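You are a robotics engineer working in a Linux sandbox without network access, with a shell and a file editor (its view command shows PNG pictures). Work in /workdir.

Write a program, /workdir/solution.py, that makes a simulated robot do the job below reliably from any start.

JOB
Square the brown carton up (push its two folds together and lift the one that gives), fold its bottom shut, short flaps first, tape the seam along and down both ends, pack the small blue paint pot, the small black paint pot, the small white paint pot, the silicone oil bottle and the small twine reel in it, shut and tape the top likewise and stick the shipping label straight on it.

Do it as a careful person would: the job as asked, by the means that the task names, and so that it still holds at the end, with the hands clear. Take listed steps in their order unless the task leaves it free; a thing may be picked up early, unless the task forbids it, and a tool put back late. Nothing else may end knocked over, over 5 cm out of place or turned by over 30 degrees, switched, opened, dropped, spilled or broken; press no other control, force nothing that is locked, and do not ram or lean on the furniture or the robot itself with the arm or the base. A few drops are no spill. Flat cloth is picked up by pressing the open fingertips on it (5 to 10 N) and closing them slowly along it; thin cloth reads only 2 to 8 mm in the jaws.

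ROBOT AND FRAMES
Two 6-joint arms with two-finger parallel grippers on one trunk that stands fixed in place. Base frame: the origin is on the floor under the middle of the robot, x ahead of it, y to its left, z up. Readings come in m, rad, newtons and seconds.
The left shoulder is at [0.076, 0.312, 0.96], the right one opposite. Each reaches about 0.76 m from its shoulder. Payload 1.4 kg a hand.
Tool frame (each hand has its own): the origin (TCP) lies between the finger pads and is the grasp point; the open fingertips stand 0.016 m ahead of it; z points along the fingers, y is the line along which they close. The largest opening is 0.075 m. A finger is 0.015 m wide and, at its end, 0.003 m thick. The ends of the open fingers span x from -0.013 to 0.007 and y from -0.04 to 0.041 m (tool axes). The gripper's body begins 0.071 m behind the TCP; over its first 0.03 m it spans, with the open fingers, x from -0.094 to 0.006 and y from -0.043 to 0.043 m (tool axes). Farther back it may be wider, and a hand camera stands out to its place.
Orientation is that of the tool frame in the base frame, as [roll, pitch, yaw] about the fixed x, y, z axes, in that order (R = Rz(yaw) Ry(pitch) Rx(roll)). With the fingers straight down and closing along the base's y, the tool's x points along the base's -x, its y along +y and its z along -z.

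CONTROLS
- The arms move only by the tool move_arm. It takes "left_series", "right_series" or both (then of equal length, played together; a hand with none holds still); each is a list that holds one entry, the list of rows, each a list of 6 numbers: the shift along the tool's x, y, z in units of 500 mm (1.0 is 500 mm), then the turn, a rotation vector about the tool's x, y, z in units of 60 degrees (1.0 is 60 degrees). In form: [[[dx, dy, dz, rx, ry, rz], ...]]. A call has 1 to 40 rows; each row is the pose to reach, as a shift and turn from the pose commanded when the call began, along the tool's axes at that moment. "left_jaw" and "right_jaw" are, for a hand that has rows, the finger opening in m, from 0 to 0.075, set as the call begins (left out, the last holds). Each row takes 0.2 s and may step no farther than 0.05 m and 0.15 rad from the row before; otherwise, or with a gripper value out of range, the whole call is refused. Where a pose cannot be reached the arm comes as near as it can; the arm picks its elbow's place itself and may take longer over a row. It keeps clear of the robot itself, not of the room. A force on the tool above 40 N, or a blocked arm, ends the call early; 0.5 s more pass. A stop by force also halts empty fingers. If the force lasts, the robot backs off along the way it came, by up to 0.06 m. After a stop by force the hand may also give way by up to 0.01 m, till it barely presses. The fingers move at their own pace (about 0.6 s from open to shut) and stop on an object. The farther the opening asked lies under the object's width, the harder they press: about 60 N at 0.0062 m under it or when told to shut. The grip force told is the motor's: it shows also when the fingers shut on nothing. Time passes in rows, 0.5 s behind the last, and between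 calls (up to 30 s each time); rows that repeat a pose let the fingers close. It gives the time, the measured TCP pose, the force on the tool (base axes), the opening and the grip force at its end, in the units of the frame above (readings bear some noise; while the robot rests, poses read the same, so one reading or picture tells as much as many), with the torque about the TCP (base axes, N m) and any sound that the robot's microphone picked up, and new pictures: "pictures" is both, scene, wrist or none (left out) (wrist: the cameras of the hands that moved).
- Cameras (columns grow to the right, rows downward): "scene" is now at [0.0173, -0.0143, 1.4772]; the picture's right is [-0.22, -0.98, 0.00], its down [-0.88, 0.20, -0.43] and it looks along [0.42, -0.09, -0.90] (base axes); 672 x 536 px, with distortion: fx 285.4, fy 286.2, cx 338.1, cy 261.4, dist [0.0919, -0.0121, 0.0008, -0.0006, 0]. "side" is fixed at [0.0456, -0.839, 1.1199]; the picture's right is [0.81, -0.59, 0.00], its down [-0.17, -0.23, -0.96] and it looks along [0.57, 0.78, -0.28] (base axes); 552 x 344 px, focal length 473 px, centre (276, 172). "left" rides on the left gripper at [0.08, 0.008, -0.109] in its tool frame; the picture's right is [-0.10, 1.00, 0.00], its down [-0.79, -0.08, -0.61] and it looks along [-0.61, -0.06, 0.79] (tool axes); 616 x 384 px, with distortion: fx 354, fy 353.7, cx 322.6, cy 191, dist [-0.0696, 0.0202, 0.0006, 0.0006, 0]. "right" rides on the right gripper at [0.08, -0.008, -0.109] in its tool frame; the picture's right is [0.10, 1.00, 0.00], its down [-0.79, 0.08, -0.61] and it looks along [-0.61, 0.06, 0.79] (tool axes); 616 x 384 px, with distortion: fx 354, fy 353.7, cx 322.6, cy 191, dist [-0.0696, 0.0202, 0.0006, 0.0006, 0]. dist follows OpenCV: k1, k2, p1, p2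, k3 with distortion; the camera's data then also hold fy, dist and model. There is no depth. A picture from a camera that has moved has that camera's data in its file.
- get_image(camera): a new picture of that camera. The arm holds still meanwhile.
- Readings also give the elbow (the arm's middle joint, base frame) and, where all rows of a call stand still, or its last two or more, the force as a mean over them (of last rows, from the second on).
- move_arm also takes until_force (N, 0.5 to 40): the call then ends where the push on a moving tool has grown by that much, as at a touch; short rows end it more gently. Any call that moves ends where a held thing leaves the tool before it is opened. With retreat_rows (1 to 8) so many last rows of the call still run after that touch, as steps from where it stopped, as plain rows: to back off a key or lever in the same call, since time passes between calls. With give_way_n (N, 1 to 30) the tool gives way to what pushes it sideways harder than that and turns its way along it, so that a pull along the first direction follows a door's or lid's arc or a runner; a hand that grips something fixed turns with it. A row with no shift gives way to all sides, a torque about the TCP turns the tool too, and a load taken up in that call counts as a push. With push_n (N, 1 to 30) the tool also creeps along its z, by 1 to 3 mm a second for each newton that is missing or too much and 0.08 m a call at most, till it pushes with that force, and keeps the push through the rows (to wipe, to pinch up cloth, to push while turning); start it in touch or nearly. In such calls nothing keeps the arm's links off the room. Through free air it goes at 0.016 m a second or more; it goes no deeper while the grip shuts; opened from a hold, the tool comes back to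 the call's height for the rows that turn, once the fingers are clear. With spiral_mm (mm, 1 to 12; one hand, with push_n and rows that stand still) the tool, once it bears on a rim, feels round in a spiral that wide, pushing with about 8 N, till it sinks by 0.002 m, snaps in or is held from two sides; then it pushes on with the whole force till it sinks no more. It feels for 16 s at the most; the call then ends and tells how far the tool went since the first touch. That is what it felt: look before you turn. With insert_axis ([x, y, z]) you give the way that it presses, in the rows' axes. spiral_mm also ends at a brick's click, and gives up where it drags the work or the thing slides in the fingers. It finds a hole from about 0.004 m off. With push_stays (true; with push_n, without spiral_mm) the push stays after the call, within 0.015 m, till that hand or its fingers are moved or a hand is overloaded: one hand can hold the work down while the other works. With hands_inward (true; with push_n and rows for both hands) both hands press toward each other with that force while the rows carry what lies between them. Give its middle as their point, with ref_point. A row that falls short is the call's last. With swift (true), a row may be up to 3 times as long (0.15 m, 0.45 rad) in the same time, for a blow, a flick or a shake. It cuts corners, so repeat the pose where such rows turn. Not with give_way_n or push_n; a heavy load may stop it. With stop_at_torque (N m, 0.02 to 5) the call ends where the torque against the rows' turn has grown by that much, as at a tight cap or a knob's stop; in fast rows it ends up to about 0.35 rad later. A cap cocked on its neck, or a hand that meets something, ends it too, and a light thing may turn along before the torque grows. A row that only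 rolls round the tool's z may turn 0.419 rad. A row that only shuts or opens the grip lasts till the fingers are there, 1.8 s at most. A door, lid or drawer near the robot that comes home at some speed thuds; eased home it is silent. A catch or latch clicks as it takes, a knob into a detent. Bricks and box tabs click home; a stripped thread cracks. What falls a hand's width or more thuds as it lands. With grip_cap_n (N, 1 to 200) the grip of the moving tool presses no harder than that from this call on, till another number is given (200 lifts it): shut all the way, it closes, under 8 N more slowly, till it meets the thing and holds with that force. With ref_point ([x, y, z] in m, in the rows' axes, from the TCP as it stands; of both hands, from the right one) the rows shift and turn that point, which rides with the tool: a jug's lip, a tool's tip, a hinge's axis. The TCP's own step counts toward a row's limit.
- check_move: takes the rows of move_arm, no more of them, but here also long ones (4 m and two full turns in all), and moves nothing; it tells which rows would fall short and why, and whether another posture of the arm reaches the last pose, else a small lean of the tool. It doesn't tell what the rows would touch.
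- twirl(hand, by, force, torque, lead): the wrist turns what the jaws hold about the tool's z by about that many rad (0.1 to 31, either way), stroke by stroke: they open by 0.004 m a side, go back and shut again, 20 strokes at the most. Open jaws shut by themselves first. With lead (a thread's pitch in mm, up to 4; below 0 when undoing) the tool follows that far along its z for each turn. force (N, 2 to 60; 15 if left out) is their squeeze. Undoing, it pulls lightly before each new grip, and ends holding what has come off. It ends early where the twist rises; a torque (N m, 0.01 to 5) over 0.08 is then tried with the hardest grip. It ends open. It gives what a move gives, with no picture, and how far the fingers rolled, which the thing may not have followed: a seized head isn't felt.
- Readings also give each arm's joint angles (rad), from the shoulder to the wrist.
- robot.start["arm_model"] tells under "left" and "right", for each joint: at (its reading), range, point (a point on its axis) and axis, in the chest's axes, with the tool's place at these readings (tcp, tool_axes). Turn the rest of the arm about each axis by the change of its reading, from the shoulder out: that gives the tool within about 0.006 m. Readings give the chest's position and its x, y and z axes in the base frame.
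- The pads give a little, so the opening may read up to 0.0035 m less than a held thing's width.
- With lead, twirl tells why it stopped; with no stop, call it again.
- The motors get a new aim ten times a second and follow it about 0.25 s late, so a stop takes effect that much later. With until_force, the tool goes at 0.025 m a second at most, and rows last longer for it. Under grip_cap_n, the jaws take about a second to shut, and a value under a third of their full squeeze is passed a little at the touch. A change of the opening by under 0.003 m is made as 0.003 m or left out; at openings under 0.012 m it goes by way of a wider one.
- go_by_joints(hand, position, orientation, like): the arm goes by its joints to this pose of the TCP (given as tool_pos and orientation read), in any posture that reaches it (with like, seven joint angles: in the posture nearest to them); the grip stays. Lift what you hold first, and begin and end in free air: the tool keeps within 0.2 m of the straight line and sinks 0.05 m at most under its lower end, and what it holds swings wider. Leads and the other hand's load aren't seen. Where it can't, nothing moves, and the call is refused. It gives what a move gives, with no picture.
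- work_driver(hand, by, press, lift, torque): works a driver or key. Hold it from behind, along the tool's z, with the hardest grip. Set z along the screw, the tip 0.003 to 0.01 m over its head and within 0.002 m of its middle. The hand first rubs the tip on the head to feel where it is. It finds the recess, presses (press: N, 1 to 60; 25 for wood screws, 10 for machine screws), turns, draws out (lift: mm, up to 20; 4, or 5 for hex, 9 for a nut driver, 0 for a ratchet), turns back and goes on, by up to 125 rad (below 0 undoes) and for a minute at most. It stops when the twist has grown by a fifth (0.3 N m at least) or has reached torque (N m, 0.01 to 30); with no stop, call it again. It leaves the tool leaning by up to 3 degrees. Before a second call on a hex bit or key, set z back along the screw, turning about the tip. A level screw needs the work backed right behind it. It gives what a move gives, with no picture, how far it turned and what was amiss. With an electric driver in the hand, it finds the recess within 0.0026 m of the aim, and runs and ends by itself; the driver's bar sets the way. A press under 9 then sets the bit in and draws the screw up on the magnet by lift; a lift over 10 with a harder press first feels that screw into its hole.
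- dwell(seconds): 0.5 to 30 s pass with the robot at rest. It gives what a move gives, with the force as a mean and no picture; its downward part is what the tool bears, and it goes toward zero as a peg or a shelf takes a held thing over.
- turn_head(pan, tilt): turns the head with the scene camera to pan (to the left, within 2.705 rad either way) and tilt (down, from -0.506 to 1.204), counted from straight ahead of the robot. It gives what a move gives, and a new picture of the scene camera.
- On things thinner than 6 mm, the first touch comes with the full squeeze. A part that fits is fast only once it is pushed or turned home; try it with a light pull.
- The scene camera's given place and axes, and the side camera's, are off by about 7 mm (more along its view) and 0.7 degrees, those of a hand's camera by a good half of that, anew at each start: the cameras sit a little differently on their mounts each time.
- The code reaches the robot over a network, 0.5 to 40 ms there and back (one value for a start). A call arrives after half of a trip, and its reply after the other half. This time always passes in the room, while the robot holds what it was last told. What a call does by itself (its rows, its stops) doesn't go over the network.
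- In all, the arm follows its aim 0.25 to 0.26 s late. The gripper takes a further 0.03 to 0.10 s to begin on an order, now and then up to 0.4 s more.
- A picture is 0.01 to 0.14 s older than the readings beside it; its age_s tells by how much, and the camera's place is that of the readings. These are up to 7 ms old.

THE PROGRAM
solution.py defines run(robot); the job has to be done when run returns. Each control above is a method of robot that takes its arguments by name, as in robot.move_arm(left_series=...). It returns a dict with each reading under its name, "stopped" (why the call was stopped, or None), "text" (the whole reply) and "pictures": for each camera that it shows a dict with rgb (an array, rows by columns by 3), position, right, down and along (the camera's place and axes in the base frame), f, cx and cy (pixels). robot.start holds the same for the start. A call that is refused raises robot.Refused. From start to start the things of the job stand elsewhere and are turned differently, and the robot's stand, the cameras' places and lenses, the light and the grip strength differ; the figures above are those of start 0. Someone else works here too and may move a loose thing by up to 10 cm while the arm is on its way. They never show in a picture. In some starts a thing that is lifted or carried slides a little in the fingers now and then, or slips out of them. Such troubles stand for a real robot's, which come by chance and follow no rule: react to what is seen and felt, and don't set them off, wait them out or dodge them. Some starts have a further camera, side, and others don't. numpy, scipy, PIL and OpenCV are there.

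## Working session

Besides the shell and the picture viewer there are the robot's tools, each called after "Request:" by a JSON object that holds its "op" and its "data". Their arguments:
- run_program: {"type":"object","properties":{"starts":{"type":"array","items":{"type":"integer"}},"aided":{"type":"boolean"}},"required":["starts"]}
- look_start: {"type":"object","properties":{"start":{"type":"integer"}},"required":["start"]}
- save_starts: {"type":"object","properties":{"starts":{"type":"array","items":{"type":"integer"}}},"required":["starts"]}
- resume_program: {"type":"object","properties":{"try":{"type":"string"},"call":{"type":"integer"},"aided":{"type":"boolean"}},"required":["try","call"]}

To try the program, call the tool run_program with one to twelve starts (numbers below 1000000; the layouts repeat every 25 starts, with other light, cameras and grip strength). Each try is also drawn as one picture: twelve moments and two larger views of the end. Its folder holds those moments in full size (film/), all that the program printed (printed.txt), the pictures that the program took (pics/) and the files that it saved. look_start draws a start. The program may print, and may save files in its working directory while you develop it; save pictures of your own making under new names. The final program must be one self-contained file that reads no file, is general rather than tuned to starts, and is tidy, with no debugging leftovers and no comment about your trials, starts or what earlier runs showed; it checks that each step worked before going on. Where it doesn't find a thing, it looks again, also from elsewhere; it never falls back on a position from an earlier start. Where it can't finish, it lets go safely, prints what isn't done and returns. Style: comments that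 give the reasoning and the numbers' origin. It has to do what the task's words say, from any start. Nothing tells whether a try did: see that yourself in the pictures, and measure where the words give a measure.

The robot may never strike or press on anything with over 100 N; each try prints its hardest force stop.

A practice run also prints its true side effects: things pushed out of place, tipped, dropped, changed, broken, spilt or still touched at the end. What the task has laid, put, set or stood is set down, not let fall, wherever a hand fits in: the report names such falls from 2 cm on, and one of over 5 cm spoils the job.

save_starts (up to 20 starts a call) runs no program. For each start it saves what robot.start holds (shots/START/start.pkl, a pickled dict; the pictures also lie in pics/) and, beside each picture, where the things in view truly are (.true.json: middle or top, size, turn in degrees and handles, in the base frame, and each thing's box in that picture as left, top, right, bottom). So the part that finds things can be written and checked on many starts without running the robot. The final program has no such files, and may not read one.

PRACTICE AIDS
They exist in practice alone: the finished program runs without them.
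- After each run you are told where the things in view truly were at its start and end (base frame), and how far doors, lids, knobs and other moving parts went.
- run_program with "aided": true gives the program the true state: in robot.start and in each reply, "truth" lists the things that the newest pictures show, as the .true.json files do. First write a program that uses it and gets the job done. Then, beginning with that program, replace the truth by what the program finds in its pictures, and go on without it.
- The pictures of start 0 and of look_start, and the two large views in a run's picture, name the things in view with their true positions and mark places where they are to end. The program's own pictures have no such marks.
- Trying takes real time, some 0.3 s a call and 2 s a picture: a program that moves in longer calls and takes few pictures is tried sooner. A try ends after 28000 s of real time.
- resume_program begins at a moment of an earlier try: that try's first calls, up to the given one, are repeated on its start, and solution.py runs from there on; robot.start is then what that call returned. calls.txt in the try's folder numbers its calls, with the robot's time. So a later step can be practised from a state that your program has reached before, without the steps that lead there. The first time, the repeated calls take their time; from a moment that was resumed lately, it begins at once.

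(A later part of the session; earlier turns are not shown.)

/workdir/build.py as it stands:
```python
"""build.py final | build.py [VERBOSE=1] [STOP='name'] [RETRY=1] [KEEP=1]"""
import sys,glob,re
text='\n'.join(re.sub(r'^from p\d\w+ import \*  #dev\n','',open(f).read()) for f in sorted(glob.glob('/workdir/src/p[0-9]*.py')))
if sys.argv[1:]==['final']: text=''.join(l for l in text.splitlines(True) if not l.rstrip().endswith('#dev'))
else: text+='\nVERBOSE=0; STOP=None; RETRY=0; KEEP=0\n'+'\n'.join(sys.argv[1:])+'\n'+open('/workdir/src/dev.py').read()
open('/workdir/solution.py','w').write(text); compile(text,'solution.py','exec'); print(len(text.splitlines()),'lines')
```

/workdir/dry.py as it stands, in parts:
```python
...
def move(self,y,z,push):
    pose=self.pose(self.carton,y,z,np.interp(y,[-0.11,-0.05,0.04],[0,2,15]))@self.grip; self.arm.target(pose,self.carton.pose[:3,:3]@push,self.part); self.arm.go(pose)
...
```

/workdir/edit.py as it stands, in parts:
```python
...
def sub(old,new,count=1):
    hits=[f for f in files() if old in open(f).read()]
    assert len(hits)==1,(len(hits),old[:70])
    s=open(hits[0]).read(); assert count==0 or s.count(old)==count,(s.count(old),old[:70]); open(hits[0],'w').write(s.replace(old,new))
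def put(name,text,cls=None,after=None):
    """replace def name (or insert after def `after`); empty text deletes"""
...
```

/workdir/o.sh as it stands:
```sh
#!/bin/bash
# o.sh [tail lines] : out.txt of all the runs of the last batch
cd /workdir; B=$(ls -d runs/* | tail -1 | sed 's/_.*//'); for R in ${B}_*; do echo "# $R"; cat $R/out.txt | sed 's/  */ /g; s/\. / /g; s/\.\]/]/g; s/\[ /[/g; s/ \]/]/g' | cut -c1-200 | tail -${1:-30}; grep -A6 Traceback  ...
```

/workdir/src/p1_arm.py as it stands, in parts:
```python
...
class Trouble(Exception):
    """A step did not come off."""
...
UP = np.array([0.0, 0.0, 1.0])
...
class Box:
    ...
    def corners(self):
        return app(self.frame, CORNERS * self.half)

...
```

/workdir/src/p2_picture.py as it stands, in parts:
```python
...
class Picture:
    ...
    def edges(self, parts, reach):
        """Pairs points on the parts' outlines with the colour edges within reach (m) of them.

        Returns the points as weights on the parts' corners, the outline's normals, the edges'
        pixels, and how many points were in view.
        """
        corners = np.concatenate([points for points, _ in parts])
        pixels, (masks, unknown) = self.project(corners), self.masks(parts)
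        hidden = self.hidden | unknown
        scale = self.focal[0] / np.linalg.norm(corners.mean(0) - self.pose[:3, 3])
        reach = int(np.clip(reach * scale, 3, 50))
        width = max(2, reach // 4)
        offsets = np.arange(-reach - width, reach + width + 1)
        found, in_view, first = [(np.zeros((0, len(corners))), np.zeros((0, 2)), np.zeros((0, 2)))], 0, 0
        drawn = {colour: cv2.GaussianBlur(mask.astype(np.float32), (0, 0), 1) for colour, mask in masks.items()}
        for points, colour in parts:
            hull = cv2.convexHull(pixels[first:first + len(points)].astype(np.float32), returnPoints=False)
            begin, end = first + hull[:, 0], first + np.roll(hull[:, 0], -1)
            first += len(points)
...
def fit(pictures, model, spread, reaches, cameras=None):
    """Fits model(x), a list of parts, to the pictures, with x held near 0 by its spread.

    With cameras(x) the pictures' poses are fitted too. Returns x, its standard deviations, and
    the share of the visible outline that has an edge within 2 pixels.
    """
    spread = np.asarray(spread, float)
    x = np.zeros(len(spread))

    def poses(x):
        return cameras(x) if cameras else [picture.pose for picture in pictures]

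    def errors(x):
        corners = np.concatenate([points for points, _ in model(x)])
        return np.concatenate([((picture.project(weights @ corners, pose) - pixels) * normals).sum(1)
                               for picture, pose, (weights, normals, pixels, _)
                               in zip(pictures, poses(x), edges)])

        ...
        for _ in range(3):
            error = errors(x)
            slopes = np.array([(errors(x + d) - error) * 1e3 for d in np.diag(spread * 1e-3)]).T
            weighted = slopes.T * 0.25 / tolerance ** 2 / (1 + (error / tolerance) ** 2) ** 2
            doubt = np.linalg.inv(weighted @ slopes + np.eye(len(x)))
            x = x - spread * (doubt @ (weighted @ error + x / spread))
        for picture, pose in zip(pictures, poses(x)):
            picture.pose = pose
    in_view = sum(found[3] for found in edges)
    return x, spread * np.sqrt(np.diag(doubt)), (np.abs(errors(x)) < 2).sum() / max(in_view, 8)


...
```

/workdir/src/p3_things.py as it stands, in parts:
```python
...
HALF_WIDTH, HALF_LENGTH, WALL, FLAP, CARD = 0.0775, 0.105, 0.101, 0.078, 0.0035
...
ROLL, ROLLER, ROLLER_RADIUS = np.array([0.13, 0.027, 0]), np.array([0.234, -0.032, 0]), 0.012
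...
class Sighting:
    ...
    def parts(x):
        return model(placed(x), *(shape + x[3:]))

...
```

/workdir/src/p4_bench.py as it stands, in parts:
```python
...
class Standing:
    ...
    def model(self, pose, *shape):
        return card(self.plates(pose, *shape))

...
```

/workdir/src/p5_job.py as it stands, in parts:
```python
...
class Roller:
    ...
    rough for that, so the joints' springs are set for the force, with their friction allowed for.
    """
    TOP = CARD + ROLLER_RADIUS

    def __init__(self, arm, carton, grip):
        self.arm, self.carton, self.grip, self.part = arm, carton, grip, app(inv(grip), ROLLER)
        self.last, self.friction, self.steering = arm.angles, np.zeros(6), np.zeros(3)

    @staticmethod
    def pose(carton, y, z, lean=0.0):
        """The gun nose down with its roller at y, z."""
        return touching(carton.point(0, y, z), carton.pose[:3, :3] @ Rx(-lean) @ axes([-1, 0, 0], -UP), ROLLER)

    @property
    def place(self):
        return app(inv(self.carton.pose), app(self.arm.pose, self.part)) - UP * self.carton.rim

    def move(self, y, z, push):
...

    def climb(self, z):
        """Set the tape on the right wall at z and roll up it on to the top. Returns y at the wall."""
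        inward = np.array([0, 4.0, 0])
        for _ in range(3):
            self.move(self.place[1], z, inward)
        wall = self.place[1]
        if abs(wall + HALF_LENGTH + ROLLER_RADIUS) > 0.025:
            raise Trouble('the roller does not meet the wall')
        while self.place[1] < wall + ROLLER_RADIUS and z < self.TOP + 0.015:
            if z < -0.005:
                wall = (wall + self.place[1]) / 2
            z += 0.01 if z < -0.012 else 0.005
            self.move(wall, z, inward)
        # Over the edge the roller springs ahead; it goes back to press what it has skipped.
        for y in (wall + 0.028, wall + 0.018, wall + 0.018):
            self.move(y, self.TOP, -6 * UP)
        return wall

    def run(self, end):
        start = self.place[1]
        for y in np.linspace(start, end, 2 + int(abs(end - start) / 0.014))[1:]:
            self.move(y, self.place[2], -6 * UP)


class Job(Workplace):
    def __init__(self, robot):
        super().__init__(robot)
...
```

```bash
cd /workdir && cat > /tmp/e.py <<'EOF'
from edit import *
put('climb','''
    def climb(self, z):
        """Set the tape on the right wall at z and roll up it on to the top. Returns y at the wall."""
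        inward = np.array([0, 1.0, 0])
        for _ in range(3):
            self.move(self.place[1], z, 4 * inward)
        wall = self.place[1]
        if abs(wall + HALF_LENGTH + ROLLER_RADIUS) > 0.025:
            raise Trouble('the roller does not meet the wall')
        while self.place[2] < -0.008 and z < 0.01:
            z += 0.01 if z < -0.02 else 0.006
            self.move(wall, z, 4 * inward)
            wall += (self.place[1] - wall).clip(-0.004, 0.004) / 2
        # Over the edge the roller springs ahead by 10 mm for each newton, so the push is halved.
        while self.place[1] < wall + 0.008 and z < self.TOP + 0.01:
            z += 0.005
            self.move(wall, z, 2 * inward)
        for ahead in (0.024, 0.027, 0.03, 0.033):
            if self.place[1] < wall + 0.02:
                self.move(wall + ahead, self.TOP + 0.002, -0.5 * UP)
        for push in (3.5, 6):
            self.move(max(self.place[1], wall + 0.025), self.TOP, -push * UP)
        return wall
''',cls='Roller')
put('run','''
    def run(self, end):
        start = self.place[1]
        for y in np.linspace(start, end, 2 + int(abs(end - start) / 0.014))[1:]:
            if self.place[2] < 0:
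                raise Trouble('the roller has run off the top')
            self.move(y, self.place[2], -6 * UP)
''',cls='Roller')
sub('''    in_view = sum(found[3] for found in edges)
    return x, spread * np.sqrt(np.diag(doubt)), (np.abs(errors(x)) < 2).sum() / max(in_view, 8)''',
'''    near = max(2, 0.002 * min(picture.scale(model(x)) for picture in pictures))
    in_view = sum(found[3] for found in edges)
    return x, spread * np.sqrt(np.diag(doubt)), (np.abs(errors(x)) < near).sum() / max(in_view, 8)''')
sub("has an edge within 2 pixels.","has an edge within 2 pixels or 2 mm.")
sub('''        scale = self.focal[0] / np.linalg.norm(corners.mean(0) - self.pose[:3, 3])
        reach = int(np.clip(reach * scale, 3, 50))''','''        reach = int(np.clip(reach * self.scale(parts), 3, 50))''')
sub('''    @staticmethod
    def at(image''','''    def scale(self, parts):
        """Pixels to the metre at the parts."""
        middle = np.concatenate([points for points, _ in parts]).mean(0)
        return self.focal[0] / np.linalg.norm(middle - self.pose[:3, 3])

    @staticmethod
    def at(image''')
EOF
python /tmp/e.py; sed -i 's/cut -c1-200/cut -c1-${W:-200}/' o.sh; python build.py VERBOSE=2
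```

```text
1981 lines
```

Request:
{"op": "resume_program", "data": {"try": "083_start0", "call": 287, "aided": true}}

```text
start 0: the program ran to its end; ended at 677 s after 190 calls; force stops 0; side effects: none; picture: runs/084_start0/film.png
truly, at the start (base frame, m): brown carton middle [0.503, -0.131, 0.742], turned -96.0 degrees; small blue paint pot middle [0.487, 0.254, 0.776], turned -89.0 degrees; brown carton inside top [0.459, -0.126, 0.821], turned -96.0 degrees; small black paint pot middle [0.499, 0.177, 0.776], turned -81.0 degrees; small white paint pot middle [0.512, 0.1, 0.776], turned -73.0 degrees; silicone oil bottle middle [0.413, 0.209, 0.783], turned -81.0 degrees; small twine reel middle [0.428, 0.12, 0.772], turned 99.0 degrees; shipping label middle [0.621, 0.033, 0.815], turned -87.0 degrees; brown carton left bottom flap middle [0.42, -0.095, 0.748], turned to 0.0 degrees (shut 90.0, open 0.0); brown carton front bottom flap middle [0.414, -0.122, 0.742], turned to 0.0 degrees (shut 90.0, open 0.0); brown carton back bottom flap middle [0.397, -0.276, 0.751], turned to 0.0 degrees (shut 90.0, open 0.0); brown carton left wall middle [0.506, -0.104, 0.748], turned to 2.0 degrees (shut 90.0, open 0.0); brown carton right bottom flap middle [0.398, -0.303, 0.744], turned to -0.0 degrees (shut 90.0, open 0.0); brown carton back wall middle [0.487, -0.285, 0.751], turned to 178.0 degrees (shut 90.0, open 0.0); brown carton right wall middle [0.484, -0.313, 0.744], turned to 2.0 degrees (shut 90.0, open 0.0); brown carton left top flap middle [0.592, -0.113, 0.748], turned to 0.0 degrees (shut 90.0, open 0.0)
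truly, at the end (base frame, m): brown carton middle [0.356, -0.204, 0.792], turned 78.0 degrees; small blue paint pot middle [0.487, 0.254, 0.776], turned -89.0 degrees; small black paint pot middle [0.499, 0.177, 0.776], turned -81.0 degrees; small white paint pot middle [0.512, 0.1, 0.776], turned -73.0 degrees; silicone oil bottle middle [0.413, 0.209, 0.783], turned -81.0 degrees; small twine reel middle [0.428, 0.12, 0.772], turned 99.0 degrees; shipping label middle [0.621, 0.033, 0.815], turned -87.0 degrees; red tape gun middle [0.365, -0.742, 0.769], turned -2.0 degrees; brown carton left top flap middle [0.411, -0.325, 0.879], turned to 0.1 degrees (shut 90.0, open 0.0); brown carton left wall middle [0.411, -0.325, 0.792], turned to 89.0 degrees (shut 90.0, open 0.0); brown carton front top flap middle [0.356, -0.205, 0.882], turned to 0.6 degrees (shut 90.0, open 0.0)
truly, parts that move: brown carton left bottom flap turns from 90 (shut) to 0 (open) degrees: 0 at the start, 0 to 93.5 on the way, 91.5 at the end; brown carton front bottom flap turns from 90 (shut) to 0 (open) degrees: 0 at the start, -1.3 to 90.5 on the way, 90.1 at the end; brown carton back bottom flap turns from 90 (shut) to 0 (open) degrees: 0 at the start, -7.1 to 90.6 on the way, 90.4 at the end; brown carton left wall turns from 90 (shut) to 0 (open) degrees: 2 at the start, 2 to 92 on the way, 89 at the end; brown carton right bottom flap turns from 90 (shut) to 0 (open) degrees: -0 at the start, -0 to 95.2 on the way, 92.4 at the end; brown carton back wall turns from 90 (shut) to 0 (open) degrees: 178 at the start, 88 to 178 on the way, 91 at the end; brown carton right wall turns from 90 (shut) to 0 (open) degrees: 2 at the start, 2 to 92 on the way, 89 at the end; brown carton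 left top flap turns from 90 (shut) to 0 (open) degrees: 0 at the start, 0 to 0.1 on the way, 0.1 at the end
```

```bash
cd /workdir && W=420 ./o.sh 170 | grep -v "see carton.* e $\|see carton.* e [a-z]\|astride\| 56 r\| 128 r"
```

```text
# runs/084_start0
resumed /workdir/runs/083_start0/ck0287.pkl
== 287 t390 (0s) tape the first half of the bottom seam
 ck 287
 291 see carton [0.442 -0.222] -5 [89 50 95 40 95] 0.98 0.88 0.7 e [-2 11] bb=42 fb=45 lb=93 rb=95 ft=2 lw=88
 300 held l [8 65 195] o44 F[-3 1 5] bb=88 fb=89 lb=93 rb=95 ft=3 lw=88 c[0.362 -0.222 0.869] t90
 301 see carton [0.44 -0.222] -4 [90 90 90 90 90] 0.98 0.81 0.7 e [0 10] bb=88 fb=89 lb=93 rb=95 ft=3 lw=88
 302 see tape gun [0.279 -0.749] 0 0.99 0.79 1.8 e 
 304 UNSURE tape gun [0.28 -0.752] 0 0.52 0.68 0.4 e [9 5 0] 1 
 305 see tape gun [0.279 -0.749] 0 0.99 0.76 1.9 e [8 8 0] 1 
 316 held [-3 -0 -2] [-0 -7.4 -0.4] 0.6 roller moved [26 -3 5] ('e', array([14., 11., 0]), array([5., 9., -1]))
(0 -2 -123 -59) (0 -3 -122 -61) (0 -3 -122 -61) (0 3 -122 -48) (0 4 -121 -39) (0 3 -121 -29) (0 3 -120 -19) (0 2 -119 -14) (0 1 -118 -6) (0 3 -116 -1) (0 3 -115 5) (0 5 -114 12) (0 2 -109 17) (-1 -4 -109 14) (-1 -4 -109 15) (-1 -6 -63 18) (-1 -1 -56 20) (-1 4 -55 21) 338 corner l [12 73 193] o44 F[0 0 6] r [18 -79 407] o22 F[-0 -2 5] bb=90 fb=90 lb=93 rb=95 lw=89 c[0.363 -0.213 0.869] t90
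(-1 6 -56 22) (-1 6 -54 22) (-1 4 -36 23) (-1 3 -16 22) (-1 2 -5 23) (-1 1 15 23) (-1 2 23 23) (-1 1 33 23) 349 laid r [21 63 406] o22 F[-0 -2 6] bb=90 fb=90 lb=94 rb=95 lw=89 c[0.363 -0.213 0.869] t90
 heard 350 snap
 heard 6 1
== 358 t486 (72s) turn the carton round for the rest of the bottom seam
 ck 358
 364 see carton [0.441 -0.211] -6 [92 89 90 88 90] 1.00 0.69 0.9 e [-0 11] bb=90 fb=90 lb=94 rb=95 ft=2 lw=89
 368 wrung l [-56 -69 157] o0 F[-3 9 -0] r [25 90 147] o0 F[2 -7 0] bb=90 fb=90 lb=94 rb=95 bt=1 lw=89 c[0.509 -0.166 0.87] t89
 376 see carton [0.48 -0.229] -107 [89 87 90 86 90] 0.93 0.72 1.1 e [-3 12] bb=90 fb=90 lb=93 rb=95
 380 wrung l [-42 -109 154] o0 F[-2 5 -0] r [11 118 147] o0 F[0 -4 -1] bb=90 fb=90 lb=93 rb=95 lw=89 c[0.54 -0.244 0.87] t90
== 384 t551 (106s) tape the second half of the bottom seam
 ck 384
 388 see carton [0.46 -0.225] -3 [91 86 90 80 90] 1.00 0.81 0.7 e [-1 12] bb=90 fb=90 lb=93 rb=95 lw=89
 394 held l [8 64 196] o44 F[2 -2 8] bb=90 fb=90 lb=93 rb=95 bt=2 c[0.54 -0.243 0.869] t90
 395 see carton [0.46 -0.225] -3 [91 90 90 90 90] 0.97 0.79 0.7 e [-1 12] bb=90 fb=90 lb=93 rb=95 bt=2 lw=89
 396 see tape gun [0.282 -0.759] 1 0.99 0.78 1.8 e 
 398 UNSURE tape gun [0.282 -0.762] 1 0.52 0.68 0.4 e [8 5 0] 1 
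 399 see tape gun [0.282 -0.759] 1 0.99 0.75 1.8 e [8 8 0] 1 
 410 held [-3 -0 -2] [0 -0.1 -0.6] 0.63 roller moved [-1 -2 3] ('e', array([9., 12., -2]), array([4., 9., -2]))
(0 -5 -126 -62) (0 -3 -125 -62) (0 -3 -125 -61) (0 8 -125 -43) (0 5 -124 -37) (0 1 -123 -29) (0 -1 -123 -21) (0 1 -122 -11) (0 3 -121 -2) (0 2 -119 1) (0 2 -117 7) (0 2 -111 13) (-1 1 -111 13) (-1 1 -111 14) (-1 -4 -69 15) (-1 1 -60 18) (-1 4 -59 20) 431 corner l [9 69 195] o44 F[0 -1 6] r [20 -84 407] o22 F[-0 -1 6] bb=90 fb=90 lb=93 rb=95 bt=1 lw=89
(-1 5 -61 20) (-1 2 -59 20) (-1 4 -43 21) (-1 3 -24 21) (-1 3 -11 21) (-1 3 0 21) (-1 1 13 21) (-1 1 27 21) (-1 1 35 21) 443 laid r [20 64 408] o22 F[-2 -2 6] bb=91 fb=90 lb=93 rb=95 bt=1 lw=89
 heard 444 snap
 heard 8 1
== 452 t642 (179s) turn the carton over
 ck 452
 flip [0.141 0.029] [0.28 0.063]
 457 see carton [0.463 -0.22] -2 [91 90 90 88 90] 0.97 0.83 0.6 e [-1 11] bb=90 lb=93 rb=95 lw=89
 461 flip 0 l [-14 115 111] o0 F[-1 9 -0] r [-31 -115 98] o0 F[-2 -9 0] bb=90 fb=90 lb=93 rb=95 lw=89 c[0.548 -0.243 0.87] t90
 463 flip 1 l [-12 118 130] o0 F[1 8 -2] r [-31 -112 129] o0 F[-1 -7 -2] bb=90 lb=93 rb=95 lw=89 c[0.552 -0.241 0.869] t77
 465 flip 2 l [-14 121 160] o0 F[1 6 -2] r [-29 -110 169] o0 F[-0 -6 -1] bb=90 fb=90 lb=92 rb=94 lw=89 c[0.321 -0.208 0.855] t83
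 467 flip 3 l [-47 120 157] o0 F[0 9 -2] r [-54 -110 178] o0 F[-2 -6 -0] bb=90 fb=90 lb=92 rb=94 lw=89 c[0.331 -0.221 0.788] t49
 469 flip 4 l [-46 118 154] o0 F[0 11 2] r [-62 -114 143] o0 F[-2 -8 1] bb=90 fb=90 lb=92 rb=93 lw=89 c[0.357 -0.225 0.775] t41
 471 flip 5 l [-2 119 140] o0 F[-0 9 -1] r [-22 -113 130] o0 F[-2 -7 1] bb=90 lb=92 rb=93 lw=89 c[0.367 -0.227 0.785] t60
 473 flip 6 l [39 115 100] o0 F[-2 10 1] r [17 -114 93] o0 F[-2 -8 5] bb=90 lb=92 rb=93 lw=89 c[0.356 -0.204 0.792] t90
== 477 t676 (204s) DONE
```

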